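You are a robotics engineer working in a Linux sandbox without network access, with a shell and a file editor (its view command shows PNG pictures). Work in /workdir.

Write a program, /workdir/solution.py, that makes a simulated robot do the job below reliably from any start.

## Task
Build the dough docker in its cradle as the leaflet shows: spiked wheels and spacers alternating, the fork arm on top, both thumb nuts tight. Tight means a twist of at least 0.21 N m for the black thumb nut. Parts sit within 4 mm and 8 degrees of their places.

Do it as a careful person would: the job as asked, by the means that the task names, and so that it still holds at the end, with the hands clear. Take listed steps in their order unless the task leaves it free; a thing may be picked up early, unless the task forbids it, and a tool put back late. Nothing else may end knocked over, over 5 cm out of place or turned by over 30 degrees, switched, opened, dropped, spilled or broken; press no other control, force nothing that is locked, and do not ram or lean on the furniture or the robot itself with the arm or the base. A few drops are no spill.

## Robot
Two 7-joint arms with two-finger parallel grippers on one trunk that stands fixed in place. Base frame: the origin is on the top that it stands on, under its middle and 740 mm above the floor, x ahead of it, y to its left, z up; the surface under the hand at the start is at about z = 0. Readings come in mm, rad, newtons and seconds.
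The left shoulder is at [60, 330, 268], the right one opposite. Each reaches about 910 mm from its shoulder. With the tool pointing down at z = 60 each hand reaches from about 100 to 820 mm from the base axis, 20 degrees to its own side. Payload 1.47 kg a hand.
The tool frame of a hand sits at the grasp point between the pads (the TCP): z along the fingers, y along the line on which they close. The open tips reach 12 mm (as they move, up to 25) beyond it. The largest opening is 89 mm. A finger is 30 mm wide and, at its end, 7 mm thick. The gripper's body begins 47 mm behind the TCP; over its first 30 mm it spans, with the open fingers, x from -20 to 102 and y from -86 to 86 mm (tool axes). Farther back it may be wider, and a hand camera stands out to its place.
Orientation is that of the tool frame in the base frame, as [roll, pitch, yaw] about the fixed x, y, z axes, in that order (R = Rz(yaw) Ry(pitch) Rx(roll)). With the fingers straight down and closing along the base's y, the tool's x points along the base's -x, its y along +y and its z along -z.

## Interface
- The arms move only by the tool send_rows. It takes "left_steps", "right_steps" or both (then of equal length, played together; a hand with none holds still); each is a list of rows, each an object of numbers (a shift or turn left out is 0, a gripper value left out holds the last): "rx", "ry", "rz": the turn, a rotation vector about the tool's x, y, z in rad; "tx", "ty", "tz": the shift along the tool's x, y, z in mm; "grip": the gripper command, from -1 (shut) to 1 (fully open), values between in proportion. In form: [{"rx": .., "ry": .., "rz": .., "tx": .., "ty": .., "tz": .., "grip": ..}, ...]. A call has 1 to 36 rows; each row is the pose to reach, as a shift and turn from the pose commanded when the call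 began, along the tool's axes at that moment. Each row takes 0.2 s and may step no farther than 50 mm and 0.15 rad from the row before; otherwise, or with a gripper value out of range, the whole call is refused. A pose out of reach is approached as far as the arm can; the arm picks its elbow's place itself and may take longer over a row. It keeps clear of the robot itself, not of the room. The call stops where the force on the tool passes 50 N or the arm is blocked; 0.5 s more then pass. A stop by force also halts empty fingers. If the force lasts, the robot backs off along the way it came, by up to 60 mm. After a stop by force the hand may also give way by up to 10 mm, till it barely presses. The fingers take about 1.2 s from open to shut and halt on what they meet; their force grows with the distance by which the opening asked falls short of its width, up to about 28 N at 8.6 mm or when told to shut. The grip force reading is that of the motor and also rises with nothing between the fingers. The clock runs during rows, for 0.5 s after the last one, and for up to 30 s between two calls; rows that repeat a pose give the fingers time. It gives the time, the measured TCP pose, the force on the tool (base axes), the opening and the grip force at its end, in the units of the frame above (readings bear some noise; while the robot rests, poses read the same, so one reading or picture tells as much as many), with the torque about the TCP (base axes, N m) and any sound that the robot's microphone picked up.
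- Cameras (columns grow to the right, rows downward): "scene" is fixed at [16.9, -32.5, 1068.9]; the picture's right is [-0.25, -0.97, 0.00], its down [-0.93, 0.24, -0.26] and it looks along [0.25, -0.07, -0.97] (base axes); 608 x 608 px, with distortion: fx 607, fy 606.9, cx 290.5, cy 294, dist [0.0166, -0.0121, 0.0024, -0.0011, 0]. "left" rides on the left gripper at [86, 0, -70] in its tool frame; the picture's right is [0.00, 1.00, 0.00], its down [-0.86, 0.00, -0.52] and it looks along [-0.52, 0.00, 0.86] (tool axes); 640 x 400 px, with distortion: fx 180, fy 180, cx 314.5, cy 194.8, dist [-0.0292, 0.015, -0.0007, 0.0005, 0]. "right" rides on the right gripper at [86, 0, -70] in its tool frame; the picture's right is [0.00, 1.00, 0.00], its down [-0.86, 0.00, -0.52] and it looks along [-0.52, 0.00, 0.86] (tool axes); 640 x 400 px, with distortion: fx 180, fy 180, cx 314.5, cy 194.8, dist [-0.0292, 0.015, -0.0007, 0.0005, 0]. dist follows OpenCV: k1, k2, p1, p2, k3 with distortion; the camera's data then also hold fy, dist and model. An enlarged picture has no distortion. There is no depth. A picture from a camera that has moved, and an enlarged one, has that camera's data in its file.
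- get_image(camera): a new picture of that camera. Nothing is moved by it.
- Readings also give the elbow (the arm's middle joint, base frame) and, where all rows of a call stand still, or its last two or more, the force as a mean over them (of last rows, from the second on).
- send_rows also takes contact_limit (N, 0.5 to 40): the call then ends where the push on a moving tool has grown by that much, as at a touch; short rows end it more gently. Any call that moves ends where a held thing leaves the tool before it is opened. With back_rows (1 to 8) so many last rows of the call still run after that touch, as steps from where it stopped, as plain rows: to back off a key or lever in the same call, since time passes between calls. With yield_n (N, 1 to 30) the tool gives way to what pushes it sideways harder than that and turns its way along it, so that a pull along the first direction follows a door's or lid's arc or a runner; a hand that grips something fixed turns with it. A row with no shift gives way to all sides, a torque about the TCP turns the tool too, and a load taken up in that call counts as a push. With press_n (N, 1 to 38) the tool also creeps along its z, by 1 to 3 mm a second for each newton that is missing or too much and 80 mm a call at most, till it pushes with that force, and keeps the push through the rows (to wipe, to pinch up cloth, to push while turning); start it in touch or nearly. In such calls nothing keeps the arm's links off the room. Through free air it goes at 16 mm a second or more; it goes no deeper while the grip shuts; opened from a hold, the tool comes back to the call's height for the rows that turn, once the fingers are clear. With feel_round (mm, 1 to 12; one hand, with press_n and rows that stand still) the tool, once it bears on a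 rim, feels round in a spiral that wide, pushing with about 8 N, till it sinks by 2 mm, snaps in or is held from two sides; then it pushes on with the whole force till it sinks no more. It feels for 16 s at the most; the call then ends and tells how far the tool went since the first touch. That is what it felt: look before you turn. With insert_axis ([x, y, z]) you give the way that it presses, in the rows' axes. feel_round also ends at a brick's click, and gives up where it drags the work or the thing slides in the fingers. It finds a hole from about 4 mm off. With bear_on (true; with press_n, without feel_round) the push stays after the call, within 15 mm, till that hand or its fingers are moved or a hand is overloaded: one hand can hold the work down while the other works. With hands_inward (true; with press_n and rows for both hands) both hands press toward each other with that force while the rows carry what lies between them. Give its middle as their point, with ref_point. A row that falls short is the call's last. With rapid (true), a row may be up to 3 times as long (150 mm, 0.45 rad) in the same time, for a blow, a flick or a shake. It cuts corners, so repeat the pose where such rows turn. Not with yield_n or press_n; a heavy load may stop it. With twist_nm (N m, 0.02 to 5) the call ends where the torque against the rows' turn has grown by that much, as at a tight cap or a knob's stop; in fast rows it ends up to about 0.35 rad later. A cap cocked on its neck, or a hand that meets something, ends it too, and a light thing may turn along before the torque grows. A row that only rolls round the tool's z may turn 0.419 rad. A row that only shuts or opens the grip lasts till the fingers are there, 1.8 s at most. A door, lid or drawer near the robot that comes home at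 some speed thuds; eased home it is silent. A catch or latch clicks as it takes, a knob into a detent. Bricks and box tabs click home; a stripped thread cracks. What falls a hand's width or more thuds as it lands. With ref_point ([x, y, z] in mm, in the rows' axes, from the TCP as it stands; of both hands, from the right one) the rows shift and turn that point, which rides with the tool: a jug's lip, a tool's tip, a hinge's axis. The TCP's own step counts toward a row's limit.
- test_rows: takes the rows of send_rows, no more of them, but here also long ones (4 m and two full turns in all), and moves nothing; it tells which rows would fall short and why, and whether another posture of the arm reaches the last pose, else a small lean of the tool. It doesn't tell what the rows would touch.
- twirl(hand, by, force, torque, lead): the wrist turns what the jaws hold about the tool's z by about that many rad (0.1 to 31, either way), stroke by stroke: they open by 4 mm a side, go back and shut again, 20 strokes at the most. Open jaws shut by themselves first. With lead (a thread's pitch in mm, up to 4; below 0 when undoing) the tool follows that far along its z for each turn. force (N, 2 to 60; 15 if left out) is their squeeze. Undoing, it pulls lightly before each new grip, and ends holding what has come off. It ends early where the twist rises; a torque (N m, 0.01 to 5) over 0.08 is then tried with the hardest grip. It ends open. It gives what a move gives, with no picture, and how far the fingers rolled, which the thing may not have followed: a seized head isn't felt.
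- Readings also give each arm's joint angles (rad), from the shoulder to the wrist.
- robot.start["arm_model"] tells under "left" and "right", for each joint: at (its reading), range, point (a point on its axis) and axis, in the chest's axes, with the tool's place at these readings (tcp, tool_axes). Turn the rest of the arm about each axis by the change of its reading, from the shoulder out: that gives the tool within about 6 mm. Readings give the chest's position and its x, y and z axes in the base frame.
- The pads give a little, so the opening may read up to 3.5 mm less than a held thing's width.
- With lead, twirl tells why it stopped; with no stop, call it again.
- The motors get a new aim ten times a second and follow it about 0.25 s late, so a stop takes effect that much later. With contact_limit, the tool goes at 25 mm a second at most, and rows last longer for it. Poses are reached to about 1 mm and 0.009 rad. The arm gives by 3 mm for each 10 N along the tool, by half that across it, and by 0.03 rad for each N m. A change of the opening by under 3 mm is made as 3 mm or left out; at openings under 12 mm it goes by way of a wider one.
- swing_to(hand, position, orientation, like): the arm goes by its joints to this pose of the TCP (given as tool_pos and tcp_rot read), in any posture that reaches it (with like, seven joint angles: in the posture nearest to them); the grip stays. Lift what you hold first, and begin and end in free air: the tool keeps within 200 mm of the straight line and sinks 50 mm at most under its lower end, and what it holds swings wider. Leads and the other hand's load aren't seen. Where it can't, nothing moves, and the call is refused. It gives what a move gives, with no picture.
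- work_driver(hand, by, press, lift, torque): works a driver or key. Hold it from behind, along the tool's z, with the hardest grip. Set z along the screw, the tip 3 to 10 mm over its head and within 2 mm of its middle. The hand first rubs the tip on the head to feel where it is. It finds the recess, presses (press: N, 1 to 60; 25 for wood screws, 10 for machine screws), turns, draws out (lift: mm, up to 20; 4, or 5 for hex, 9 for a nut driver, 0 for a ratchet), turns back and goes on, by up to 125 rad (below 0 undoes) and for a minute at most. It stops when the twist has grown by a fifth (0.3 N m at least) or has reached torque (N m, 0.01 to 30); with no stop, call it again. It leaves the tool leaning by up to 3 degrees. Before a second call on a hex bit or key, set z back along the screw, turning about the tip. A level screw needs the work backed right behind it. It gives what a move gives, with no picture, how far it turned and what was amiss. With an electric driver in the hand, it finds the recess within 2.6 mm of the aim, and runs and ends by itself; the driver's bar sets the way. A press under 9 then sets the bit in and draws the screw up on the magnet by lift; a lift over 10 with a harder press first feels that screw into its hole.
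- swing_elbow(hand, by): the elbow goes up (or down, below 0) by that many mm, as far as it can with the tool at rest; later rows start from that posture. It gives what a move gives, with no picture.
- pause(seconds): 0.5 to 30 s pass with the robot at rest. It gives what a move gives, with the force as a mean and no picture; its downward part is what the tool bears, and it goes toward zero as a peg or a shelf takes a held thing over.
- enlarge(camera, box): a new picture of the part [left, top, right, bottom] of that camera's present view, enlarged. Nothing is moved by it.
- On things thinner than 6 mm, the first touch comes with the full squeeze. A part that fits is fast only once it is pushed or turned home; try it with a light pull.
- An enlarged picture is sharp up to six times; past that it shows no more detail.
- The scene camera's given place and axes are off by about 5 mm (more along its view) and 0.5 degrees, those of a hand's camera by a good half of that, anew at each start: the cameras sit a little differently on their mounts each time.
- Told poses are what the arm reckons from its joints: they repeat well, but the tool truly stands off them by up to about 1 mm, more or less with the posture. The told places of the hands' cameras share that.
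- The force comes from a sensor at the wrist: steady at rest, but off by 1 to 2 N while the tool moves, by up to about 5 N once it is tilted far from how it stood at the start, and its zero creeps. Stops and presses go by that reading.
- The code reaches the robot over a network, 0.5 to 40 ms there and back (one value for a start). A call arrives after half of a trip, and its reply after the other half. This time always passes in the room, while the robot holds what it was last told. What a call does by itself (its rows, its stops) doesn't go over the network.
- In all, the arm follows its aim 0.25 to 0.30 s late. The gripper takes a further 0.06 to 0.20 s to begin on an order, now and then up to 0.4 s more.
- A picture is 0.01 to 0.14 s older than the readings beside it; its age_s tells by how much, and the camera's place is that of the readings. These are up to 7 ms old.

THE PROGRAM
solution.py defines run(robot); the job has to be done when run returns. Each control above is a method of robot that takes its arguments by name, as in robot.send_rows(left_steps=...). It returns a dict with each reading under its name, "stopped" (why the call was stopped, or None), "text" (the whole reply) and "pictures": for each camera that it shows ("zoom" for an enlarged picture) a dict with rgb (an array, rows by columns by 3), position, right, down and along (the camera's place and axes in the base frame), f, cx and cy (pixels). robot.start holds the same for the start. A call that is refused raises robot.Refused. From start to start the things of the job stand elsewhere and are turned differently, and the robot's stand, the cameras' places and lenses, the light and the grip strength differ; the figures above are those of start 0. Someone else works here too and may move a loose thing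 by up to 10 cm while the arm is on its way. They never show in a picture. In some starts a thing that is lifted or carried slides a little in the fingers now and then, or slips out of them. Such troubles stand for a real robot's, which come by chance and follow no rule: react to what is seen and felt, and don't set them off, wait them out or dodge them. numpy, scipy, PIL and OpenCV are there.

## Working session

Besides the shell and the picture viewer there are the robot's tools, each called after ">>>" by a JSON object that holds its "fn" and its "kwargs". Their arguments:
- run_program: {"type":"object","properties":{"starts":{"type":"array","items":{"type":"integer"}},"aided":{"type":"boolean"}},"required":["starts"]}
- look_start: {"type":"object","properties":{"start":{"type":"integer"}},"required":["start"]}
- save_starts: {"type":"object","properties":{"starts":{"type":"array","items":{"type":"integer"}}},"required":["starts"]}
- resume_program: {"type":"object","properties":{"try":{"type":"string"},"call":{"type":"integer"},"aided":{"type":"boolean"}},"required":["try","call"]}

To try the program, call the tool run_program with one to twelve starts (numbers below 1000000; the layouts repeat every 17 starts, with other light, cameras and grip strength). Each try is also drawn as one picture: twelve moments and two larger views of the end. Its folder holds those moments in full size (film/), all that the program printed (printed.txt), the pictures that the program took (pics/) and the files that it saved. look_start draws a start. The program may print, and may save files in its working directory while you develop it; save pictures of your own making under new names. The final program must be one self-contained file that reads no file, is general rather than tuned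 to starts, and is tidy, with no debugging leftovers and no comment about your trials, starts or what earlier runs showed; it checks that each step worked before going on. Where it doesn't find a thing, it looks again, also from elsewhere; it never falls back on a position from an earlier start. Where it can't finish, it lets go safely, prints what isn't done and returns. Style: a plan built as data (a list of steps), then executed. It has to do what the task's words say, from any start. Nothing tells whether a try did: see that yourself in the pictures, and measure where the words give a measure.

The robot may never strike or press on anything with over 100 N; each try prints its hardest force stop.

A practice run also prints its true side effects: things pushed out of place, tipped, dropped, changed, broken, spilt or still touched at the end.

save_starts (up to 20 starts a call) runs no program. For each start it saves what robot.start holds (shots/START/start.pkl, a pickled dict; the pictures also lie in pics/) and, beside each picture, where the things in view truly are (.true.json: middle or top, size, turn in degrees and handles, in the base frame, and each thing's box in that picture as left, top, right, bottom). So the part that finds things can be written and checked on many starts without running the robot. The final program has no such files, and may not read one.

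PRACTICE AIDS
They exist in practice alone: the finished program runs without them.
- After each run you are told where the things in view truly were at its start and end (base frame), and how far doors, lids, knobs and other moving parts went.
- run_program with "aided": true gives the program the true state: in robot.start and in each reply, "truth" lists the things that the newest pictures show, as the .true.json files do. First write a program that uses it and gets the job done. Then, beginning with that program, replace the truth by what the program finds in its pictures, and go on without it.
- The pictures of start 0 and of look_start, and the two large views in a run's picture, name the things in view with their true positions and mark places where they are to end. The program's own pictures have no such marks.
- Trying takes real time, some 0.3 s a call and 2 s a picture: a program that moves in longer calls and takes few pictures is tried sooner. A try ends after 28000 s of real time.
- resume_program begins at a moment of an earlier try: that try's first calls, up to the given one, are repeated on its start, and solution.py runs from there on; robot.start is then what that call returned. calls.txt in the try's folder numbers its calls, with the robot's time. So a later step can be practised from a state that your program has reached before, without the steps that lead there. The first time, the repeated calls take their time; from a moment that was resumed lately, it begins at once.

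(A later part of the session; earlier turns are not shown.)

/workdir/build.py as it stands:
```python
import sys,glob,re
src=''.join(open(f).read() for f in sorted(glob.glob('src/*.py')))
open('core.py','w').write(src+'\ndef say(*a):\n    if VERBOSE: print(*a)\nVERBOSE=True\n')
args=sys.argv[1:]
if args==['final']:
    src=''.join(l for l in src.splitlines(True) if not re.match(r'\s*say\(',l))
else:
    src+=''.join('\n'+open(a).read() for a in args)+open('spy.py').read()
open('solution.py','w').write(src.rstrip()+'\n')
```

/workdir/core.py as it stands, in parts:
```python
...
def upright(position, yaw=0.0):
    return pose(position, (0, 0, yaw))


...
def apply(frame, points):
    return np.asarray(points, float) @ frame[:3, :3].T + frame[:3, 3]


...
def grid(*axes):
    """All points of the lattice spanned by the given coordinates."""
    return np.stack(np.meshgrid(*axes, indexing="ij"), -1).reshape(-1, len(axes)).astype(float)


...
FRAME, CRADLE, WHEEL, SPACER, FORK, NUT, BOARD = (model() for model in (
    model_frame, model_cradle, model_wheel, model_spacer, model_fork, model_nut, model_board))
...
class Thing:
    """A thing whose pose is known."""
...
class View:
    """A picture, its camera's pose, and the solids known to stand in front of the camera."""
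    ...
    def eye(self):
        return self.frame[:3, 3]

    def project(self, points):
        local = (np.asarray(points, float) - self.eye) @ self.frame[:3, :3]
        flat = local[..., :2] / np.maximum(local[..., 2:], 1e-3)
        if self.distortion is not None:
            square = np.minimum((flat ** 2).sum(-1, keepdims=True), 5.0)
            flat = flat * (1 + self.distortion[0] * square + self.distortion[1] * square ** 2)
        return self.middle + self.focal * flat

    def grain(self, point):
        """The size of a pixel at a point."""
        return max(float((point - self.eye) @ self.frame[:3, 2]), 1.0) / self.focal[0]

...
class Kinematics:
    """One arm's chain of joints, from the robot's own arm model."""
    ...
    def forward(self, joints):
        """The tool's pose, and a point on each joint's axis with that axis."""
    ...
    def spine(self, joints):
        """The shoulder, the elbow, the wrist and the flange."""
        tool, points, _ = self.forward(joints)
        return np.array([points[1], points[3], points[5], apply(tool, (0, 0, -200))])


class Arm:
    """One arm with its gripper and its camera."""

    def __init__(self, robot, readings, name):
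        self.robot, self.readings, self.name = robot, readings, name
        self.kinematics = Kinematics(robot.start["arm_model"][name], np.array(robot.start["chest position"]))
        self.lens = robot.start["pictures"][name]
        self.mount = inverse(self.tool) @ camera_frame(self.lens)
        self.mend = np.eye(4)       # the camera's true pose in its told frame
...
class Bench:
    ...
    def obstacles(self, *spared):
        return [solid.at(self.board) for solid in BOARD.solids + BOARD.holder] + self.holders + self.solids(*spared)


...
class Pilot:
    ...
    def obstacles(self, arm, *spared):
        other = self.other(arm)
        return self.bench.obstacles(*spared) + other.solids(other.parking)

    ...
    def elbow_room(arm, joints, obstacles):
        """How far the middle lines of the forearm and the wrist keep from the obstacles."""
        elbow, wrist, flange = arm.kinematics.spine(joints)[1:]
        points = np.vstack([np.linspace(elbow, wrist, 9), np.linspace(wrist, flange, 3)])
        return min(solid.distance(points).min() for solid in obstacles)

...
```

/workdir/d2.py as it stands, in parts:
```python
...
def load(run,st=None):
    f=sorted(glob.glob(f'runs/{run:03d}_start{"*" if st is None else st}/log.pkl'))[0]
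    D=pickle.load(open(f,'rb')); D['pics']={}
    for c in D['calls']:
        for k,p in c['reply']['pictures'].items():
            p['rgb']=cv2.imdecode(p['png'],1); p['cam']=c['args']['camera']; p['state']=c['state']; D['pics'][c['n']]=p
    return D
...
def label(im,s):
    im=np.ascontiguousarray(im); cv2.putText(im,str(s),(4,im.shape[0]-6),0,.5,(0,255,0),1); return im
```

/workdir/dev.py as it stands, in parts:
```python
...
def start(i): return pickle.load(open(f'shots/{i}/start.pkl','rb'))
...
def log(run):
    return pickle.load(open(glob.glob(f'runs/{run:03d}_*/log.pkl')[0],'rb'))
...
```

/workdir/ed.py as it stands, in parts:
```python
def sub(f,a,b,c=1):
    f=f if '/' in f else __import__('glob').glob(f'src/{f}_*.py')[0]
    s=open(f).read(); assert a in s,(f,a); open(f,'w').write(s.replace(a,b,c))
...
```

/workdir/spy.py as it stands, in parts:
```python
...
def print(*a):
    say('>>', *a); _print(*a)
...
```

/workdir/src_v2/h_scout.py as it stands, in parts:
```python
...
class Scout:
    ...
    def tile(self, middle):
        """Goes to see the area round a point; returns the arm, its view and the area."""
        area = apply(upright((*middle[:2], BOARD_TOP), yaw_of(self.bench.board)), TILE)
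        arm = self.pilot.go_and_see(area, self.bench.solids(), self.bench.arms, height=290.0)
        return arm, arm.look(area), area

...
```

```bash
cd /workdir && cat > t52.py <<'EOF'
from d2 import *
D=pickle.load(open('runs/038_start135/log.pkl','rb'))
K=Kinematics(D['start']['arm_model']['right'],np.array(D['start']['chest position']))
print(K.shoulder,K.limits.T)
for c in D['calls']:
    if c['n'] in (519,523,526,528,530,532) or 539<=c['n']<=552:
        s=c['state']; j=np.array(s['right_joint angles']); print(c['n'],c['call'],j,s['right_elbow'],K.spine(j)[2:].ravel(),s['right_tool_pos'])
        if c['n']==528: print(c['reply']['text'])
EOF
python3 t52.py
```

```text
[  59.9 -330.   268. ] [[-3.05 -2.02 -3.05  0.55 -3.05 -1.66 -3.05]
 [ 3.05  2.06  3.05  3.08  3.05  3.11  3.05]]
519 swing_to [ 1.74 -0.82 -0.95  2.48  0.09  1.53 -1.96] [133.8, -513.0, 490.0] [ 307.42 -210.55  451.7   303.93 -138.39  399.27] [164.8, -118.1, 257.8]
523 send_rows [ 2.12 -0.56 -1.56  2.69  0.01  1.02 -2.29] [185.9, -436.0, 515.9] [ 294.42 -195.39  284.85  304.55 -138.29  217.03] [164.9, -117.8, 75.2]
526 send_rows [ 2.22 -0.56 -1.68  2.7  -0.01  0.96 -2.31] [199.1, -427.0, 512.9] [ 293.41 -194.35  266.75  304.17 -138.31  198.15] [164.5, -118.3, 56.3]
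528 send_rows [ 2.36 -0.58 -1.82  2.69 -0.05  0.89 -2.32] [217.9, -416.1, 505.2] [ 292.59 -190.12  246.28  303.7  -134.14  177.68] [166.4, -115.0, 34.5]
t: 1250.0
left_tool_pos: [248.6, 433.5, 388.6]
left_tcp_rot: [3.138, -0.005, 0.503]
left_wrist_force: [0.1, 0.6, 0.3]
left_moment: [-0.11, -0.01, 0.01]
left_grip_width: 88.8
left_grasp_force: 0.0
left_joint angles: [-0.483, -0.853, -0.01, 2.253, -0.005, 1.737, 0.01]
left_elbow: [-105.2, 244.0, 500.0]
right_tool_pos: [166.4, -115.0, 34.5]
right_tcp_rot: [3.119, -0.771, 3.035]
right_wrist_force: [-0.1, -0.3, 0.9]
right_moment: [0.01, -0.13, -0.03]
right_grip_width: 42.4
right_grasp_force: 0.0
right_joint angles: [2.36, -0.585, -1.822, 2.69, -0.047, 0.89, -2.316]
right_elbow: [217.9, -416.1, 505.2]
right joints allow a turn about the tool's z of: [5.76, -1.571]
the right forearm leant on something, up to 56 N
chest position: [-0.1, 0.0, 268.0]
chest axes: [[1.0, 0.0, 0.0001], [0.0, 1.0, -0.0001], [-0.0001, 0.0001, 1.0]]
hardest press of base, trunk or arm so far: 54 N
stops so far: 1
stopped in row 10 (right hand): the arm was blocked (forearm on something outside); the commanded pose is now the measured one
530 send_rows [ 2.21 -0.57 -1.66  2.7  -0.02  0.96 -2.3 ] [198.0, -428.1, 513.0] [ 292.7  -192.57  270.14  303.49 -135.77  202.16] [166.1, -116.2, 58.8]
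532 send_rows [ 1.72 -0.81 -0.94  2.49  0.09  1.52 -1.97] [130.2, -511.9, 491.9] [ 303.46 -209.73  452.98  300.91 -137.76  400.22] [163.5, -117.7, 256.8]
539 swing_to [ 2.04 -0.75 -1.1   2.33  0.01  1.67 -2.08] [184.1, -471.0, 498.9] [ 323.16 -151.54  458.52  304.61  -88.23  398.4 ] [164.8, -115.4, 257.1]
540 enlarge [ 2.04 -0.75 -1.1   2.33  0.01  1.67 -2.08] [184.1, -471.0, 498.9] [ 323.16 -151.54  458.52  304.61  -88.23  398.4 ] [164.8, -115.4, 257.1]
541 test_rows [ 2.04 -0.75 -1.1   2.33  0.01  1.67 -2.08] [184.1, -471.0, 498.9] [ 323.16 -151.54  458.52  304.61  -88.23  398.4 ] [164.8, -115.4, 257.1]
542 send_rows [ 2.42 -0.64 -1.71  2.54 -0.15  1.19 -2.3 ] [230.2, -408.9, 499.1] [ 311.74 -143.01  285.8   303.91  -87.9   216.05] [164.9, -115.7, 75.7]
543 enlarge [ 2.42 -0.64 -1.71  2.54 -0.15  1.19 -2.3 ] [230.2, -408.9, 499.1] [ 311.74 -143.01  285.8   303.91  -87.9   216.05] [164.9, -115.7, 75.7]
544 test_rows [ 2.42 -0.64 -1.71  2.54 -0.15  1.19 -2.3 ] [230.2, -408.9, 499.1] [ 311.74 -143.01  285.8   303.91  -87.9   216.05] [164.9, -115.7, 75.7]
545 send_rows [ 2.5  -0.66 -1.81  2.54 -0.19  1.14 -2.3 ] [242.0, -402.9, 492.0] [ 312.17 -143.71  265.54  304.3   -88.53  195.84] [164.1, -115.9, 55.5]
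546 test_rows [ 2.5  -0.66 -1.81  2.54 -0.19  1.14 -2.3 ] [242.0, -402.9, 492.0] [ 312.17 -143.71  265.54  304.3   -88.53  195.84] [164.1, -115.9, 55.5]
547 send_rows [ 2.59 -0.7  -1.92  2.54 -0.25  1.08 -2.29] [259.2, -395.0, 479.9] [ 312.21 -143.88  240.57  304.    -88.24  171.29] [163.9, -115.9, 31.1]
548 send_rows [ 2.59 -0.7  -1.92  2.54 -0.25  1.08 -2.29] [258.0, -395.1, 480.0] [ 312.21 -143.88  240.57  304.    -88.24  171.29] [164.0, -115.9, 31.0]
549 test_rows [ 2.59 -0.7  -1.92  2.54 -0.25  1.08 -2.29] [258.0, -395.1, 480.0] [ 312.21 -143.88  240.57  304.    -88.24  171.29] [164.0, -115.9, 31.0]
550 send_rows [ 2.5  -0.65 -1.81  2.55 -0.19  1.14 -2.3 ] [242.1, -402.0, 492.9] [ 311.62 -143.43  265.54  304.13  -88.42  195.68] [164.2, -116.1, 55.3]
551 test_rows [ 2.5  -0.65 -1.81  2.55 -0.19  1.14 -2.3 ] [242.1, -402.0, 492.9] [ 311.62 -143.43  265.54  304.13  -88.42  195.68] [164.2, -116.1, 55.3]
552 send_rows [ 2.02 -0.72 -1.09  2.33  0.02  1.68 -2.1 ] [178.1, -468.1, 504.1] [ 321.75 -150.94  459.9   304.14  -88.51  398.58] [164.5, -116.3, 257.9]
```

View /workdir/runs/038_start135/film.png

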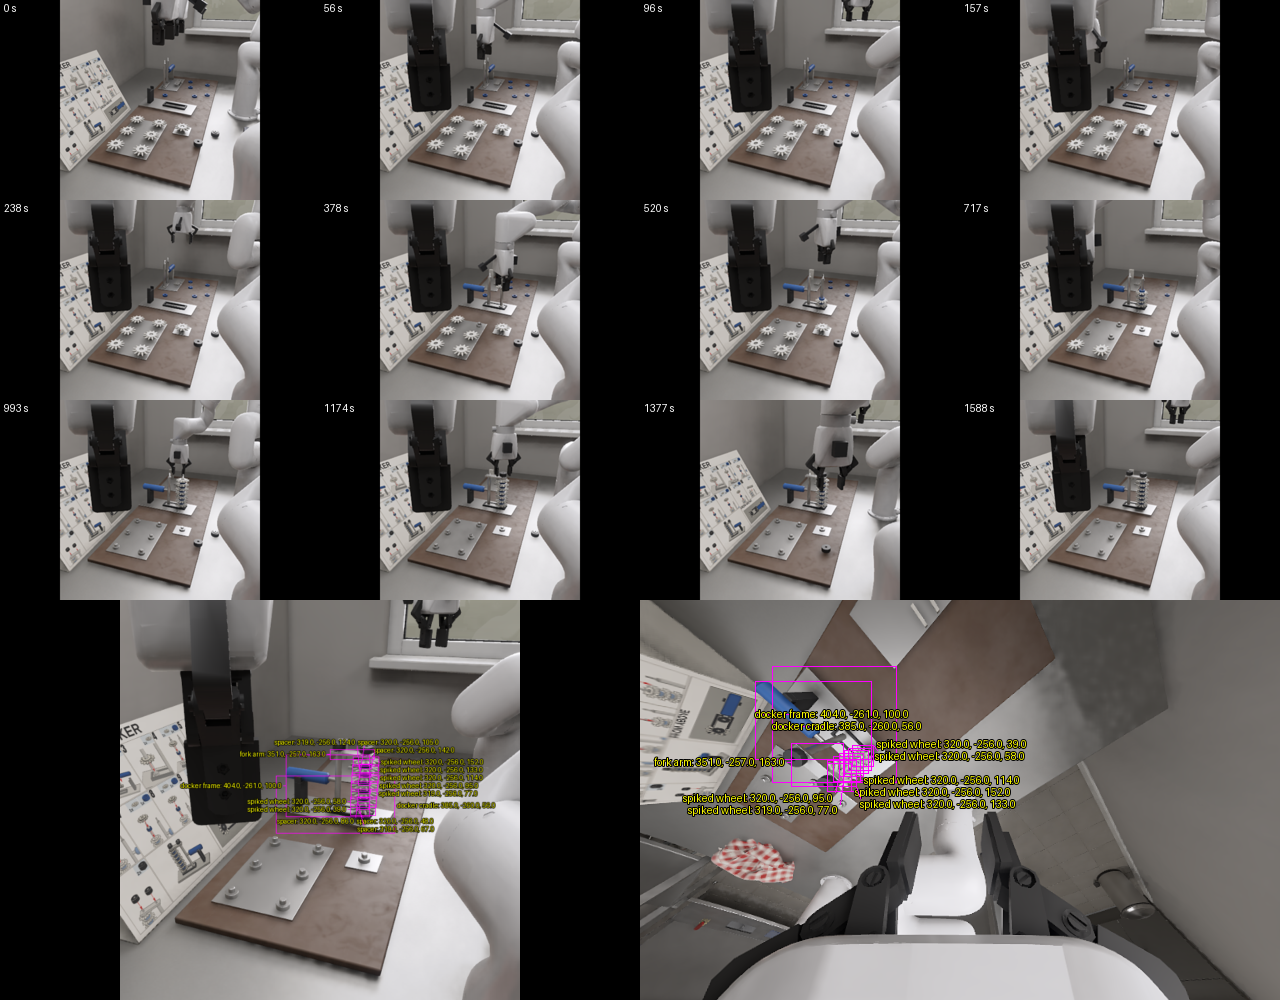

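```bash
cd /workdir && cat > t52.py <<'EOF'
from d2 import *
D=pickle.load(open('runs/038_start135/log.pkl','rb'))
K=Kinematics(D['start']['arm_model']['right'],np.array(D['start']['chest position']))
nut=Thing(NUT,upright((320,-256,175))); hull=nut.hull
for c in D['calls']:
    if c['n'] in (523,526,528,547):
        j=np.array(c['state']['right_joint angles']); T,P,A=K.forward(j)
        ax6=A[5]; ax5=A[4]*np.sign(A[4]@(P[5]-P[3])); third=np.cross(ax5,ax6)
        loc=(hull-P[5])@np.array([ax6,ax5,third]).T; d=np.linalg.norm(loc,axis=1); r=np.hypot(loc[:,1],loc[:,2])
        print(c['n'],'nearest',d.min().round(1),loc[d.argmin()],'min radial',r.min().round(1),loc[r.argmin()],'ax6',ax6,'ax5',ax5, 'ax1',A[0])
for h in ('left','right'):
    m=D['start']['arm_model'][h]; K=Kinematics(m,np.array(D['start']['chest position'])); T,P,A=K.forward(np.array([0,0,0,1.57,0,1.57,0])); print(h); print(np.hstack([P,A])); print(T)
EOF
python3 t52.py; cat t12.py
```

```text
523 nearest 113.7 [-97.33  48.57 -33.1 ] min radial 43.5 [-121.06   35.84  -24.64] ax6 [-0.44  0.72  0.54] ax5 [ 0.12  0.64 -0.76] ax1 [0. 0. 1.]
526 nearest 98.6 [-88.48  37.17 -22.7 ] min radial 28.4 [-112.33   24.33  -14.74] ax6 [-0.43  0.73  0.53] ax5 [ 0.07  0.61 -0.79] ax1 [0. 0. 1.]
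528 nearest 84.8 [-80.58  20.65 -16.65] min radial 10.7 [-103.28    8.87   -6.  ] ax6 [-0.44  0.73  0.52] ax5 [ 0.01  0.59 -0.81] ax1 [0. 0. 1.]
547 nearest 113.3 [-89.91 -20.4  -65.78] min radial 64.4 [-99.09 -23.75 -59.89] ax6 [-0.64  0.56  0.53] ax5 [-0.05  0.65 -0.76] ax1 [0. 0. 1.]
left
[[ 59.9  330.   268.     0.     0.    -1.  ]
 [ 59.9  330.   268.     0.     1.     0.  ]
 [ 59.88 330.02 561.07   0.    -0.    -1.  ]
 [112.35 329.99 561.02  -0.     1.     0.  ]
 [454.82 329.96 638.82  -1.    -0.    -0.  ]
 [454.82 329.96 638.82  -0.     1.     0.  ]
 [530.94 330.02 542.03  -0.    -0.     1.  ]]
[[  1.    -0.     0.   531.21]
 [ -0.    -1.     0.   330.11]
 [  0.    -0.    -1.   392.23]
 [  0.     0.     0.     1.  ]]
right
[[  59.9  -330.    268.      0.      0.      1.  ]
 [  59.9  -330.    268.      0.      1.      0.  ]
 [  59.95 -330.03  560.98    0.      0.      1.  ]
 [ 112.4  -330.07  561.01    0.      1.      0.  ]
 [ 454.86 -330.09  638.81    1.     -0.      0.  ]
 [ 454.86 -330.09  638.81    0.      1.      0.  ]
 [ 531.02 -330.11  541.96    0.      0.     -1.  ]]
[[   1.     -0.      0.    531.35]
 [  -0.     -1.      0.   -330.17]
 [   0.     -0.     -1.    392.16]
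 [   0.      0.      0.      1.  ]]
# offline planning check with true poses
from d2 import *
import sys,time
class R:
    Refused=KeyError
    def __init__(s,st): s.start=st
names={'docker cradle':CRADLE,'docker frame':FRAME,'spiked wheel':WHEEL,'spacer':SPACER,'fork arm':FORK}
def world(i):
    st=start(i); r=R(st); rd=dict(st)
    bench=Bench(st,[Arm(r,rd,n) for n in ('right','left')]); pilot=Pilot(bench); f=Fitter(bench,pilot,None)
    bench.board=upright(F(i)*(1,1,0)+(-115,293,14)); pilot.choose_parking()
    for t in truth(i):
        sh=names.get(t['name']) or (NUT if 'nut' in t['name'] else None)
        if sh is None: continue
        P=upright(t['centre'],math.radians(t.get('yaw') or 0))
        if sh is CRADLE: P=P@pose((-34.8,0,-32.5))
        if sh is FRAME: P=P@pose((0,0,-77.3))
        if t.get('tilt',0)>5: P=pose(t['centre'],(0,-math.radians(t['tilt']),0))
        bench.add(Thing(sh,P))
    return bench,pilot,f
if __name__=='__main__':
  for i in map(int,sys.argv[1:]) if sys.argv[1:] else range(17):
    t0=time.time(); bench,pilot,f=world(i); plan=make_plan(); out=[]
    print(i,'park',[round(a.parking[0],1) for a in bench.arms],'cradle',bench.the(CRADLE).position.round(),round(math.degrees(yaw_of(bench.the(CRADLE).frame))),{s.name:bench.missing(s) for s in KINDS if bench.missing(s)})
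    for step in plan:
        sh=step.shape
        takers=[(a,st) for st in sh.grips for a in bench.arms if f.way_in(a,step,Thing(sh,inverse(st.tool()),st.width))]
        parts=bench.all_of(sh); s=''.join(sorted({a.name[0] for a,_ in takers})) or 'NONE'
        got=None
        for spare,part,(arm,st) in itertools.product((ROOMY,TIGHT),parts,takers):
            part.frame=righted(part)
            if f.way_to(arm,part,f.square_grasps(arm,part,st),spare): got=part; s+=':'+arm.name[0].upper()+('' if spare==ROOMY else 't')+(str(sh.grips.index(st)) if st!=sh.grips[0] else ''); break
        if not got and parts:
            got=parts[0]; a,h,g=next(((a,h,g) for g,sp in ((f.leaning_grasps,TIGHT),(f.leaning_grasps,SNUG)) for a in sorted(bench.arms,key=lambda a:level_distance(a.kinematics.shoulder,got.position)) for h in [f.way_to(a,got,g(a,got,sp),sp)] if h),(None,None,None)); s+=':'+(a.name[0]+g.__name__[0].upper()+'%.0f%s'%(math.degrees(math.asin(h.goal[2,0])),h.load.frame[:3,3].round(1))+('' if f.way_down(a,h.load,takers[0][0]) else 'NOLAY') if h else 'NOHOLD')
        if got: bench.things.remove(got)
        if sh is FRAME:
            c=bench.the(CRADLE); bench.things.remove(c); bench.things.append(Thing(FRAME,c.frame@SEAT)); bench.built.append(Thing(CRADLE,inverse(SEAT)))
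        else: bench.built.append(Thing(sh,step.seat))
        out.append(s)
    print('   ',' | '.join(out),'%.0fs'%(time.time()-t0),flush=True)
```

```bash
cd /workdir && ls runs/038_start135/film; python3 - <<'EOF'
import cv2,glob,numpy as np
fs=sorted(glob.glob('runs/038_start135/film/*'))
ims=[cv2.imread(f) for f in fs]
print([i.shape for i in ims])
sel=[ims[k] for k in (5,8,9)]
cv2.imwrite('t44.png',np.hstack([cv2.resize(i,(600,600)) for i in sel]))
EOF
```

```text
00_0s.png
01_56s.png
02_96s.png
03_157s.png
04_238s.png
05_378s.png
06_520s.png
07_717s.png
08_993s.png
09_1174s.png
10_1377s.png
11_1588s.png
[(400, 640, 3), (400, 640, 3), (400, 640, 3), (400, 640, 3), (400, 640, 3), (400, 640, 3), (400, 640, 3), (400, 640, 3), (400, 640, 3), (400, 640, 3), (400, 640, 3), (400, 640, 3)]
```

View /workdir/start0/pics/000_scene.png

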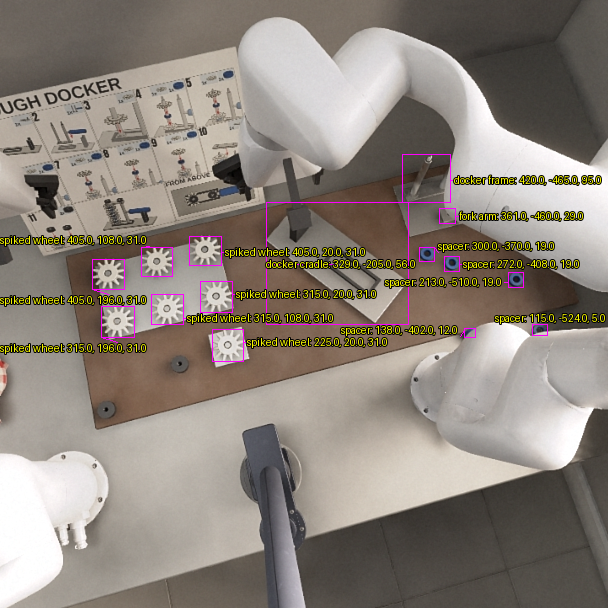

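```bash
cd /workdir && cat > t53.py <<'EOF'
from d2 import *
import sys
ims=[]
for i in map(int,sys.argv[1:]):
    st=start(i); v=View(st['pictures']['scene']); im=v.rgb.copy(); mask=np.zeros(im.shape[:2],np.uint8); m2=mask.copy()
    for h in ('left','right'):
        K=Kinematics(st['arm_model'][h],np.array(st['chest position'])); j=np.array(st[h+'_joint angles']); T,P,A=K.forward(j)
        sh,el,wr,fl=K.spine(j); side=A[5]*np.sign(A[0,2]); ax5=A[4]*np.sign(A[4]@(P[5]-P[3]))
        pts=np.vstack([np.linspace(el,wr,19),np.linspace(wr,fl,5)]); extra=np.linspace(wr-40*side,wr-40*side-120*ax5,7)
        for Q,m in ((pts,mask),(extra,m2)):
            for p in Q:
                cv2.circle(m,tuple(v.project(p).round().astype(int).tolist()),int(65/v.grain(p)),255,-1)
                cv2.circle(im,tuple(v.project(p).round().astype(int).tolist()),2,(255,0,0),-1)
    for m,col in ((mask,(255,0,0)),(m2,(0,160,0))): cv2.drawContours(im,cv2.findContours(m,cv2.RETR_LIST,cv2.CHAIN_APPROX_NONE)[0],-1,col,1)
    ims.append(label(cv2.resize(im,(500,500),interpolation=cv2.INTER_AREA),i))
tile(ims,'t44.png',3)
EOF
python3 t53.py 0 2 5 7 9 13
```

```text
(no output)
```

View /workdir/t44.png

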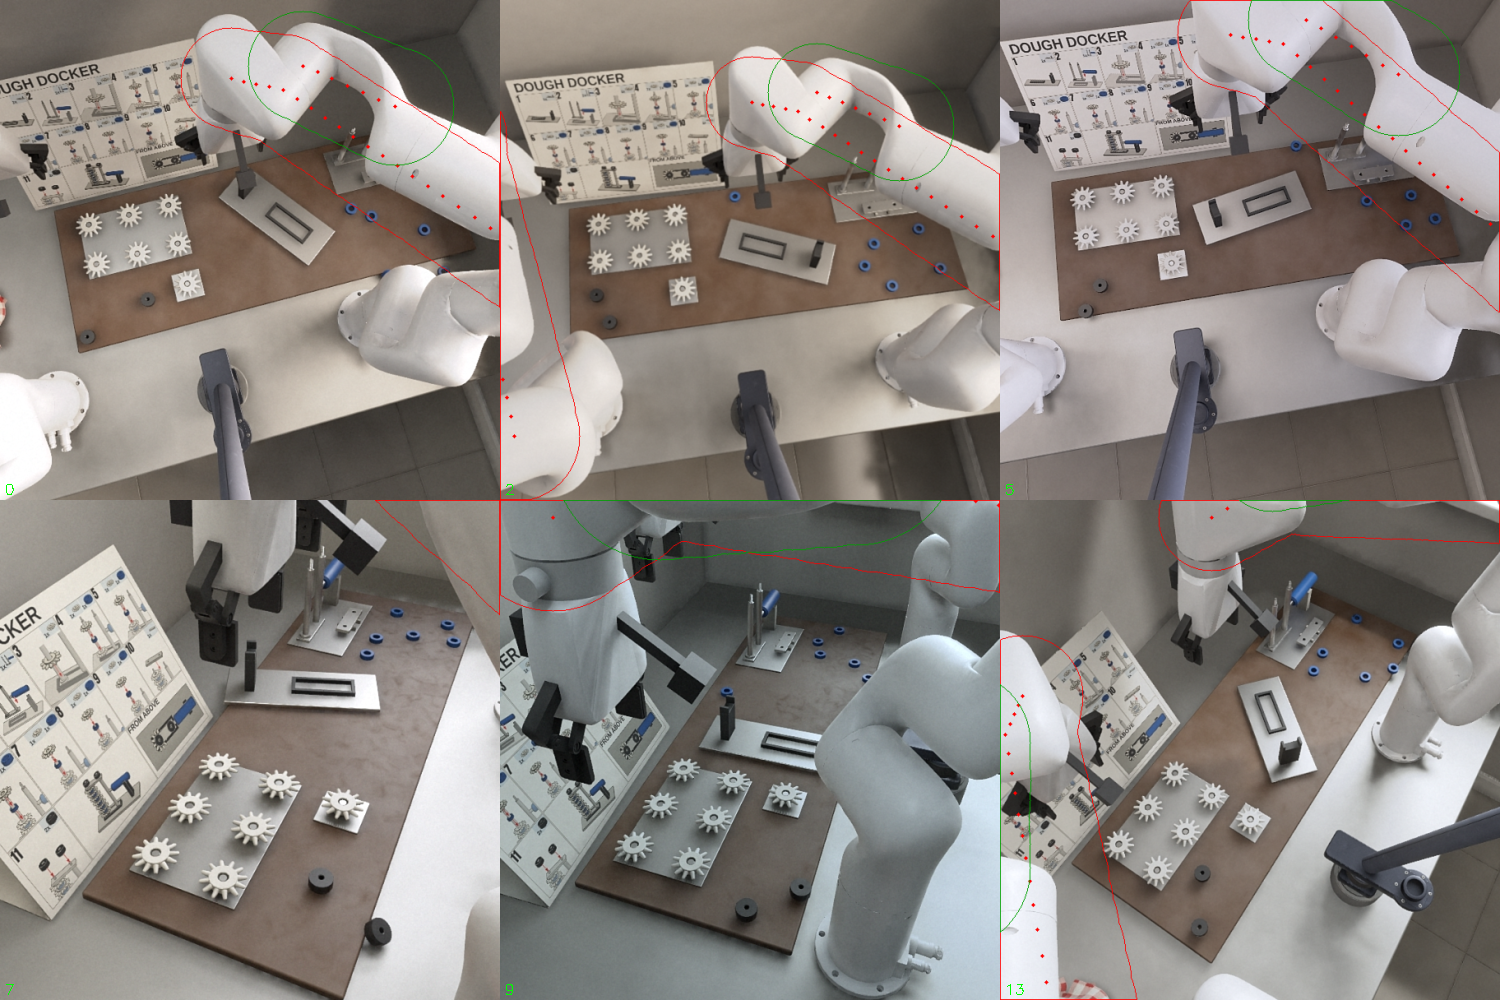

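```bash
cd /workdir && cp -r src src_v9 && export OMP_NUM_THREADS=1 && python3 build.py && (python3 t12.py 0 1 2 3 4 5 6 7 8 > o1.txt 2>&1 & python3 t12.py 9 10 11 12 13 14 15 16 > o2.txt 2>&1; wait) ; cat o1.txt o2.txt > old12.txt; cat ed.py; cat > e_tmp.py <<'EOF'
from ed import *
sub('f','''        return np.array([points[1], points[3], points[5], apply(tool, (0, 0, -200))])
''','''        return np.array([points[1], points[3], points[5], apply(tool, (0, 0, -200))])

    def core(self, joints):
        """Points along the middle of the elbow, of the forearm, which bows out beside the wrist, and of the wrist."""
        tool, points, axes = self.forward(joints)
        elbow, wrist = points[3], points[5]
        back = axes[4] * np.sign(axes[4] @ (elbow - wrist))
        bow = wrist - 40 * axes[5] * np.sign(axes[0, 2])
        return np.vstack([elbow + 25 * axes[3], elbow - 25 * axes[3], np.linspace(wrist, wrist + 300 * back, 8),
                          np.linspace(bow, bow + 120 * back, 4), apply(tool, grid([0], [0], (-200, -265)))])
''')
sub('g','''        """How far the middle lines of the forearm and the wrist keep from the obstacles."""
        elbow, wrist, flange = arm.kinematics.spine(joints)[1:]
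        points = np.vstack([np.linspace(elbow, wrist, 9), np.linspace(wrist, flange, 3)])
        return''','''        """How far the arm's core, from the elbow to the wrist, keeps from the obstacles."""
        points = arm.kinematics.core(joints)
        return''')
EOF
python3 e_tmp.py; python3 build.py && (python3 t12.py 0 1 2 3 4 5 6 7 8 > o1.txt 2>&1 & python3 t12.py 9 10 11 12 13 14 15 16 > o2.txt 2>&1; wait) ; cat o1.txt o2.txt > new12.txt; diff <(sed 's/ [0-9]*s$//' old12.txt) <(sed 's/ [0-9]*s$//' new12.txt) | cut -c1-260
```

```text
def sub(f,a,b,c=1):
    f=f if '/' in f else __import__('glob').glob(f'src/{f}_*.py')[0]
    s=open(f).read(); assert a in s,(f,a); open(f,'w').write(s.replace(a,b,c))
def block(f,a,b,new):
    import glob
    f=glob.glob(f'src/{f}_*.py')[0]; s=open(f).read(); i=s.index(a); j=s.index(b,i) if b else len(s); open(f,'w').write(s[:i]+new+s[j:])
Still running in the background as job /tmp/bash_jobs.1000/e0fe182dcedf (pid 11691).
```

```bash
cd /workdir && cat > t54.py <<'EOF'
# does the pose residual at the hover persist in the descent?
import pickle,glob,numpy as np,cv2
from scipy.spatial.transform import Rotation
def pose(p,r):
    T=np.eye(4); T[:3,:3]=Rotation.from_rotvec(r).as_matrix(); T[:3,3]=p; return T
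def told(s,h): return pose(s[h+'_tool_pos'],Rotation.from_euler('xyz',s[h+'_tcp_rot']).as_rotvec())
rows=[]
for f in sorted(glob.glob('runs/038_start*/log.pkl'))[:8]:
    D=pickle.load(open(f,'rb')); aim={}; prev=None
    for c in D['calls']:
        A=c['args']
        if c['call']=='swing_to': aim[A['hand']]=pose(A['position'],Rotation.from_euler('xyz',A['orientation']).as_rotvec()); prev=None
        elif c['call']=='twirl': aim.pop(A['hand'],None)
        elif c['call']=='send_rows':
            h='left' if 'left_steps' in A else 'right'; r=A[h+'_steps'][-1]
            if h not in aim: continue
            aim[h]=aim[h]@pose([r.get(k,0) for k in('tx','ty','tz')],[r.get(k,0) for k in('rx','ry','rz')])
            T=told(c['state'],h); E=np.linalg.inv(aim[h])@T; res=np.r_[E[:2,3],Rotation.from_matrix(E[:3,:3]).as_rotvec()*1000]
            if A.get('contact_limit') in (4.0,5.0) and prev is not None and not c['reply']['stopped'] and aim[h][2,2]<-.99: rows.append(np.r_[prev,res])
            prev=res
            if c['reply']['stopped']: aim.pop(h); prev=None
R=np.array(rows); print(len(R))
for k,n in enumerate(('x','y','rx','ry','rz')): print(n,'mean %.2f %.2f sd %.2f %.2f corr %.2f'%(R[:,k].mean(),R[:,k+5].mean(),R[:,k].std(),R[:,k+5].std(),np.corrcoef(R[:,k],R[:,k+5])[0,1]))
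EOF
python3 t54.py
```

```text
198
x mean -0.09 0.02 sd 0.35 0.31 corr 0.35
y mean 0.03 0.04 sd 0.35 0.28 corr 0.36
rx mean -0.25 -0.18 sd 2.38 2.30 corr 0.88
ry mean -0.08 -0.11 sd 2.68 2.62 corr 0.84
rz mean -0.28 -0.22 sd 2.46 2.46 corr 0.94
```

```bash
cd /workdir; cat /tmp/bash_jobs.1000/e0fe182dcedf/stdout | tail -30; cat o1.txt o2.txt | cut -c1-250
```

```text
def sub(f,a,b,c=1):
    f=f if '/' in f else __import__('glob').glob(f'src/{f}_*.py')[0]
    s=open(f).read(); assert a in s,(f,a); open(f,'w').write(s.replace(a,b,c))
def block(f,a,b,new):
    import glob
    f=glob.glob(f'src/{f}_*.py')[0]; s=open(f).read(); i=s.index(a); j=s.index(b,i) if b else len(s); open(f,'w').write(s[:i]+new+s[j:])
0 park [np.float64(-0.7), np.float64(-0.7)] cradle [ 301. -226.   24.] 37 {'thumb nut': 2}
    lr:R | r:R | lr:R | r:R | lr:R | r:R | lr:R | r:R | lr:rL-15[10.5  0.  22.4] | r:R | lr:NOHOLD | r:R | lr:rL-15[10.5 -0.  22.4] | r:R | r:R | lr | lr 106s
1 park [np.float64(-0.7), np.float64(-0.7)] cradle [ 517. -243.   22.] 176 {'thumb nut': 2}
    lr:R | r:R | r:R | r:R | r:R | r:R | r:R | r:R | r:R | r:R | r:rL-30[12.   0.  22.9] | r:R | r:rL-15[10.5  0.  22.4] | r:R | r:R | r | r 59s
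2 park [np.float64(-0.7), np.float64(-0.7)] cradle [352. -70.  24.] -113 {'thumb nut': 2}
    lr:R | lr:R | lr:R | lr:R | lr:R | lr:L | lr:R | lr:R | lr:rL-30[12.  -0.  22.9] | lr:R | lr:rL-15[10.5  0.  22.4] | lr:L | lr:rL-15[10.5  0.  22.4] | lr:R | lr:R | lr | lr 107s
3 park [np.float64(-0.7), np.float64(-0.7)] cradle [ 317. -232.   24.] 45 {'thumb nut': 2}
    lr:R | lr:R | lr:R | lr:R | lr:R | lr:R | lr:R | lr:R | lr:R | lr:R | lr:R | lr:R | lr:rL-15[10.5  0.  22.4] | lr:R | lr:R | lr | lr 54s
4 park [np.float64(-0.7), np.float64(-0.7)] cradle [ 320. -125.   24.] -54 {'thumb nut': 2}
    lr:R | lr:R | lr:R | lr:R | lr:R | lr:R | lr:R | lr:R | lr:rL-15[10.5 -0.  22.4] | lr:R | lr:rL-30[12.   0.  22.9] | lr:R | lr:rL-15[10.5  0.  22.4] | lr:R | lr:R | lr | lr 87s
5 park [np.float64(-0.7), np.float64(-0.7)] cradle [ 334. -207.   24.] 101 {'thumb nut': 2}
    lr:R | lr:R | lr:R | lr:R | lr:R | lr:R | lr:R | lr:R | lr:R | lr:R | lr:R | lr:R | lr:rL-30[12.   0.  22.9] | lr:R | lr:R | lr | lr 22s
9 park [np.float64(-0.7), np.float64(-0.7)] cradle [251. -10.  24.] 2 {'thumb nut': 2}
    lr:R | lr:R | lr:R | lr:R | lr:R | lr:L | lr:R | lr:R | lr:rL-15[10.5 -0.  22.4] | lr:R | lr:rL45[-12.    0.   24.4] | lr:R | lr:rL-30[12.   0.  22.9] | lr:R | lr:R | lr | lr 78s
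10 park [np.float64(-0.7), np.float64(-0.7)] cradle [ 375. -150.   24.] 133 {'thumb nut': 2}
    lr:R | lr:R | lr:R | lr:R | lr:R | lr:L | lr:R | lr:R | lr:R | lr:R | lr:rL-15[10.5 -0.  22.4] | lr:R | lr:rL-30[ 6.  -0.  17.9] | lr:R | lr:R | lr | lr 35s
11 park [np.float64(-0.7), np.float64(-0.7)] cradle [296. -89.  24.] 9 {'thumb nut': 2}
    lr:R | lr:R | lr:R | lr:R | lr:R | lr:L | lr:R | lr:R | lr:rL-30[12.  -0.  22.9] | lr:R | lr:rL-30[12.  -0.  22.9] | lr:R | lr:rL-15[10.5  0.  22.4] | lr:R | lr:R | lr | lr 62s
12 park [np.float64(-0.7), np.float64(-0.7)] cradle [ 359. -187.   24.] 177 {'thumb nut': 2}
    lr:R1 | lr:R | lr:R | lr:R | lr:R | lr:R | lr:R | lr:R | lr:rL-15[10.5  0.  22.4] | lr:R | lr:rL-30[12.  -0.  22.9] | lr:R | lr:rL-15[10.5  0.  22.4] | lr:R | lr:R | lr | lr 77s
13 park [np.float64(-0.7), np.float64(-0.7)] cradle [ 323. -215.   24.] 140 {'thumb nut': 2}
    lr:R | lr:R | lr:R | lr:R | lr:R | lr:R | lr:R | lr:R | lr:R | lr:R | lr:rL-15[10.5  0.  22.4] | lr:R | lr:rL-30[12.   0.  22.9] | lr:R | lr:R | lr | lr 55s
14 park [np.float64(-0.7), np.float64(-0.7)] cradle [ 372. -120.   24.] 116 {'thumb nut': 2}
    lr:R | lr:R | lr:R | lr:R | lr:R | lr:L | lr:R | lr:R | lr:rL-15[10.5  0.  22.4] | lr:R | lr:rL-30[12.  -0.  22.9] | lr:R | lr:rL-30[12.   0.  22.9] | lr:R | lr:R | lr | lr 54s
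15 park [np.float64(-0.7), np.float64(-0.7)] cradle [ 392. -185.   24.] 23 {'thumb nut': 2}
    lr:R | lr:R | lr:R | lr:R | lr:R | lr:L | lr:R | lr:R | lr:R | lr:R | lr:R | lr:R | lr:rL-15[10.5  0.  22.4] | lr:R | lr:R | lr | lr 28s
16 park [np.float64(-0.7), np.float64(-0.5)] cradle [ 350. -258.   24.] -4 {'thumb nut': 2}
    lr:R | lr:R | lr:R | lr:R | lr:R | lr:R | lr:R | lr:R | lr:R | lr:R | lr:R | lr:R | lr:rL-15[10.5  0.  22.4] | lr:R | lr:R | lr | lr 26s
```

```bash
cd /workdir && sed -n 1000,1035p runs/038_start134/trace.txt | cut -c1-200; echo; sed -n 636,700p runs/038_start125/trace.txt | cut -c1-220
```

```text
#728 1576s swing l  [176.0, 210.8, 255.0] F [-0.2, -0.2, 0.4] M [0.02, -0.03, -0.01] w 42.2 0.0 head pan, tilt: [-0.148, 1.049]
#729 enlarge left 
EXAMINE thumb nut 0.72 [259.17 150.2   20.86] yaw -124.1 tilt 0.4
PICK left thumb nut [259.17 150.2   22.3 ] heading 131 tilt 0 [ 0.    0.   20.66] 30.0
#730 1581s swing l  [259.1, 149.8, 252.4] F [-0.3, 0.0, 0.4] M [-0.02, -0.05, -0.01] w 42.2 0.0 head pan, tilt: [-0.148, 1.049]
#731 1582s send_ l  [259.1, 149.9, 252.3] F [-0.3, 0.0, 0.2] M [-0.01, -0.05, 0.0] w 50.2 0.0 head pan, tilt: [-0.148, 1.049]
#732 enlarge left 
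follow thumb nut 0.79 [259.21 150.88  22.24] by [ 0.04  0.67 -0.06] [-0.12  0.03 -0.  ]
#733 test_rows  every row is in reach
#734 1590s send_ l {'contact_limit': 7.0} [259.0, 151.3, 87.8] F [-0.3, -0.1, 0.0] M [0.01, -0.05, 0.0] w 50.2 0.0 head pan, tilt: [-0.148, 1.049]
#735 enlarge left 
follow thumb nut 0.76 [259.36 151.08  21.78] by [ 0.15  0.21 -0.46] [ 0.2   0.35 -0.  ]
#736 test_rows  every row is in reach
#737 1591s send_ l {'contact_limit': 7.0} [259.0, 151.1, 67.2] F [-0.4, 0.1, 0.3] M [-0.02, -0.08, 0.0] w 50.2 0.1 head pan, tilt: [-0.148, 1.049]
#738 test_rows  every row is in reach
#739 1594s send_ l {'contact_limit': 5.0} [259.0, 151.2, 42.5] F [-0.2, 0.1, 0.4] M [-0.02, -0.04, -0.01] w 50.2 0.0 head pan, tilt: [-0.148, 1.049]
#740 1595s send_ l  [258.9, 151.3, 42.4] F [-0.4, -0.1, 0.2] M [0.0, -0.06, -0.01] w 0.0 22.4 head pan, tilt: [-0.148, 1.049]
#741 1597s send_ l  [258.9, 151.3, 42.3] F [-0.3, -0.1, 0.2] M [0.01, -0.04, 0.0] w 49.8 0.1 head pan, tilt: [-0.148, 1.049]
>> Trouble with the thumb nut tight on the post: the fingers shut to 0 mm, which is not the thumb nut.
#742 test_rows  every row is in reach
#743 1598s send_ l {'contact_limit': 7.0} [259.1, 151.2, 67.4] F [-0.3, 0.0, 0.2] M [-0.01, -0.04, 0.0] w 49.8 0.1 head pan, tilt: [-0.148, 1.049]
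#744 test_rows  every row is in reach
#745 1601s send_ l  [258.9, 151.1, 251.6] F [-0.1, -0.1, 0.2] M [0.01, -0.02, -0.01] w 49.8 0.1 head pan, tilt: [-0.148, 1.049]
#746 1603s swing l  [148.6, 146.9, 290.4] F [-0.2, -0.2, 0.3] M [0.01, -0.05, 0.0] w 49.8 0.1 head pan, tilt: [-0.148, 1.049]
#747 enlarge left 
hints thumb nut True [(np.float64(0.37), [303.0, 236.0, 21.0]), (np.float64(0.37), [303.0, 236.0, 21.0])]
#748 1605s swing l  [302.4, 282.2, 255.0] F [-0.5, -0.5, 0.5] M [0.07, -0.08, 0.01] w 49.8 0.0 head pan, tilt: [-0.148, 1.049]
#749 enlarge left 
#750 1608s swing l  [250.9, 332.7, 255.3] F [-0.4, -0.4, 0.3] M [0.05, -0.06, 0.0] w 49.8 0.1 head pan, tilt: [-0.148, 1.049]
#751 enlarge left 
EXAMINE thumb nut 0.86 [302.31 236.32  23.55] yaw 0.0 tilt 0.2
PICK left thumb nut [302.31 236.32  22.3 ] heading 165 tilt 0 [ 0.   -0.   20.66] 30.0
#752 1611s swing l  [302.4, 236.3, 252.8] F [-0.3, 0.2, 0.2] M [-0.04, -0.05, 0.0] w 49.8 0.1 head pan, tilt: [-0.148, 1.049]
#753 enlarge left 
follow thumb nut 0.83 [302.76 236.38  22.32] by [0.45 0.06 0.02] [-0.04  0.28  0.  ]
#754 test_rows  every row is in reach

PICK right fork arm [ 361.04 -561.37   29.  ] heading 90 tilt 0 [-0.    0.   22.85] 26.0
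#478 997s swing r  [361.7, -561.3, 252.9] F [0.2, -1.1, 0.3] M [0.15, 0.04, 0.01] w 66.5 0.1
#479 998s send_ r  [361.7, -561.2, 252.9] F [0.2, -1.1, 0.5] M [0.16, 0.04, 0.01] w 45.6 0.1
#480 enlarge right 
follow fork arm 0.94 [ 360.94 -561.56   28.96] by [-0.09 -0.19 -0.04] [ 0.01  0.03 -0.04]
#481 1005s send_ r {'contact_limit': 7.0} [360.8, -561.2, 96.9] F [0.6, -1.1, 0.2] M [0.16, 0.1, 0.02] w 45.6 0.0
#482 enlarge right 
follow fork arm 0.85 [ 360.99 -561.46   29.48] by [0.05 0.1  0.51] [-0.01  0.3  -0.03]
#483 1007s send_ r {'contact_limit': 7.0} [361.2, -561.5, 77.1] F [0.5, -1.6, -0.4] M [0.23, 0.08, 0.01] w 45.6 0.2
#484 1010s send_ r {'contact_limit': 5.0} [361.3, -561.6, 52.2] F [0.2, -1.2, 0.3] M [0.17, 0.04, 0.01] w 45.6 0.1
#485 1012s send_ r  [361.3, -561.6, 52.2] F [0.4, -1.2, 0.4] M [0.18, 0.05, 0.01] w 26.0 27.7
#486 1013s send_ r {'contact_limit': 7.0} [361.1, -561.3, 76.9] F [0.2, -1.2, -0.9] M [0.17, 0.04, 0.0] w 26.0 28.0
#487 1015s send_ r  [361.0, -561.1, 253.5] F [0.2, -1.7, 0.1] M [0.25, 0.03, 0.0] w 0.0 10.3 heard: thud stopped in row 8 (right hand): the held thing left the tool; the commanded pose is now the measured one
#488 1017s send_ r  [361.0, -561.1, 253.4] F [0.3, -1.6, -0.2] M [0.23, 0.05, 0.0] w 38.1 0.2
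>> Trouble with the fork arm on the studs: the fork arm slipped out of the fingers.
#489 1018s swing r  [250.5, -565.2, 289.9] F [0.7, -1.6, 0.3] M [0.24, 0.11, 0.01] w 38.1 0.0
#490 enlarge right 
hints fork arm True [(np.float64(0.49), [361.0, -560.0, 28.0])]
#491 1022s swing r  [360.9, -513.4, 254.5] F [0.6, -1.2, -0.2] M [0.17, 0.09, 0.01] w 38.1 0.1
#492 enlarge right 
#493 1026s swing r  [309.1, -462.7, 255.3] F [0.8, -1.3, 0.0] M [0.18, 0.12, 0.0] w 38.1 0.0
#494 enlarge right 
EXAMINE fork arm 0.92 [ 361.   -559.48   29.23] yaw 89.7 tilt 0.2
PICK right fork arm [ 361.   -559.48   29.  ] heading -90 tilt 0 [ 0.   -0.   22.85] 26.0
#495 1030s swing r  [361.2, -559.7, 252.8] F [0.1, -1.3, 0.1] M [0.18, 0.04, 0.0] w 38.1 0.1
#496 1031s send_ r  [361.2, -559.6, 252.8] F [0.0, -1.4, 0.3] M [0.19, 0.01, 0.01] w 46.1 0.1
#497 enlarge right 
follow fork arm 0.93 [ 360.68 -559.42   28.99] by [-0.32  0.06 -0.01] [-0.02  0.08  0.05]
#498 1038s send_ r {'contact_limit': 7.0} [360.5, -559.1, 97.2] F [0.3, -1.2, 0.1] M [0.17, 0.06, 0.01] w 46.1 0.2
#499 enlarge right 
follow fork arm 0.92 [ 360.71 -559.42   28.4 ] by [ 0.04  0.   -0.59] [-0.   -0.12  0.01]
#500 1040s send_ r {'contact_limit': 7.0} [360.4, -559.2, 75.8] F [0.0, -1.3, 0.2] M [0.18, 0.0, 0.0] w 46.1 0.0
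#501 1042s send_ r {'contact_limit': 5.0} [360.8, -559.5, 51.2] F [0.3, -1.5, 0.4] M [0.23, 0.05, 0.01] w 46.1 0.1
#502 1044s send_ r  [360.8, -559.5, 51.2] F [0.3, -1.8, 0.6] M [0.25, 0.04, 0.01] w 26.0 27.8
#503 1045s send_ r {'contact_limit': 7.0} [360.6, -559.4, 76.5] F [0.5, -1.3, -0.9] M [0.19, 0.09, 0.01] w 26.0 27.6
#504 1048s send_ r  [360.0, -560.1, 253.1] F [0.4, -1.1, -0.6] M [0.15, 0.06, 0.0] w 26.0 27.5
#505 1049s swing r  [371.9, -403.2, 252.8] F [0.3, -1.6, -0.6] M [0.24, 0.05, 0.01] w 26.0 27.6
#506 enlarge right 
follow frame 0.88 [ 358.01 -269.18   23.22] by [-0.24  0.29  0.14] [ 0.04 -0.06 -0.01]
#507 1051s send_ r  [345.0, -322.3, 252.8] F [0.3, -1.4, -0.6] M [0.2, 0.05, 0.02] w 26.0 27.7
#508 1053s send_ r {'contact_limit': 7.0} [345.3, -322.6, 218.6] F [0.2, -1.1, -0.5] M [0.17, 0.04, 0.01] w 26.0 28.0
#509 enlarge right 
follow frame 0.86 [ 357.61 -268.95   23.19] by [-0.4   0.23 -0.04] [ 0.09 -0.04  0.08]
held 0.95 [ 1.2  -0.16 21.45] by [ 1.03 -0.06 -1.36] [0.28 0.22 0.1 ]
#510 1055s send_ r {'contact_limit': 7.0} [344.4, -323.4, 210.2] F [0.3, -1.3, -0.4] M [0.19, 0.05, 0.02] w 26.0 27.9
#511 1058s send_ r {'contact_limit': 4.0} [345.1, -323.4, 185.9] F [-0.1, -1.4, 1.1] M [0.26, 0.05, 0.02] w 26.0 27.9 stopped in row 15 (right hand): the force on the tool changed by as much as was asked; the commanded p
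height 0.6 of 0.4 0.0 (-0.2, 0) at [0.01 0.48]
#512 1060s send_ r  [345.1, -323.4, 185.9] F [0.4, -1.4, 0.6] M [0.21, 0.06, 0.01] w 38.4 0.1
#513 1061s send_ r {'contact_limit': 7.0} [345.0, -323.5, 211.0] F [0.5, -1.0, -0.1] M [0.15, 0.07, 0.0] w 38.4 0.0
#514 1062s send_ r  [344.3, -323.4, 252.9] F [0.1, -1.2, -0.1] M [0.16, 0.02, 0.0] w 38.4 0.1
#515 enlarge right 
CHECK fork arm on the studs 0.9 [-0.7  -0.45  0.09] [0.03 0.24 0.02]
PICK right thumb nut [233.35  33.33  22.3 ] heading -120 tilt 0 [ 0.    0.   20.66] 30.0
#516 1066s swing r  [233.1, 33.6, 253.1] F [0.3, -1.2, 0.3] M [0.18, 0.04, -0.01] w 38.4 0.0
#517 1067s send_ r  [233.2, 33.4, 253.0] F [0.2, -1.3, 0.3] M [0.21, 0.04, -0.01] w 50.3 0.0
#518 enlarge right 
follow thumb nut 0.88 [233.14  33.26  22.37] by [-0.21 -0.07  0.07] [-0.11  0.21  0.  ]
#519 1075s send_ r {'contact_limit': 7.0} [233.3, 33.3, 88.1] F [0.3, -1.1, 0.2] M [0.16, 0.04, 0.01] w 50.3 0.1
#520 enlarge right 
follow thumb nut 0.77 [232.97  33.43  22.98] by [-0.17  0.17  0.61] [-0.03 -0.09 -0.  ]
#521 1077s send_ r {'contact_limit': 7.0} [233.5, 33.4, 68.3] F [0.3, -1.5, 0.1] M [0.22, 0.04, 0.01] w 50.3 0.0
#522 1079s send_ r {'contact_limit': 5.0} [233.3, 33.1, 43.9] F [0.2, -1.3, 0.0] M [0.2, 0.02, 0.01] w 50.3 0.1
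#523 1081s send_ r  [233.3, 33.0, 43.9] F [0.2, -1.5, 0.2] M [0.2, 0.03, 0.01] w 29.9 28.1
#524 1082s send_ r {'contact_limit': 7.0} [233.1, 33.5, 68.4] F [0.0, -1.0, 0.2] M [0.15, 0.01, 0.01] w 29.9 19.0
#525 1084s send_ r  [233.0, 32.8, 252.2] F [0.5, -1.3, 0.0] M [0.2, 0.07, 0.0] w 29.9 28.0
```

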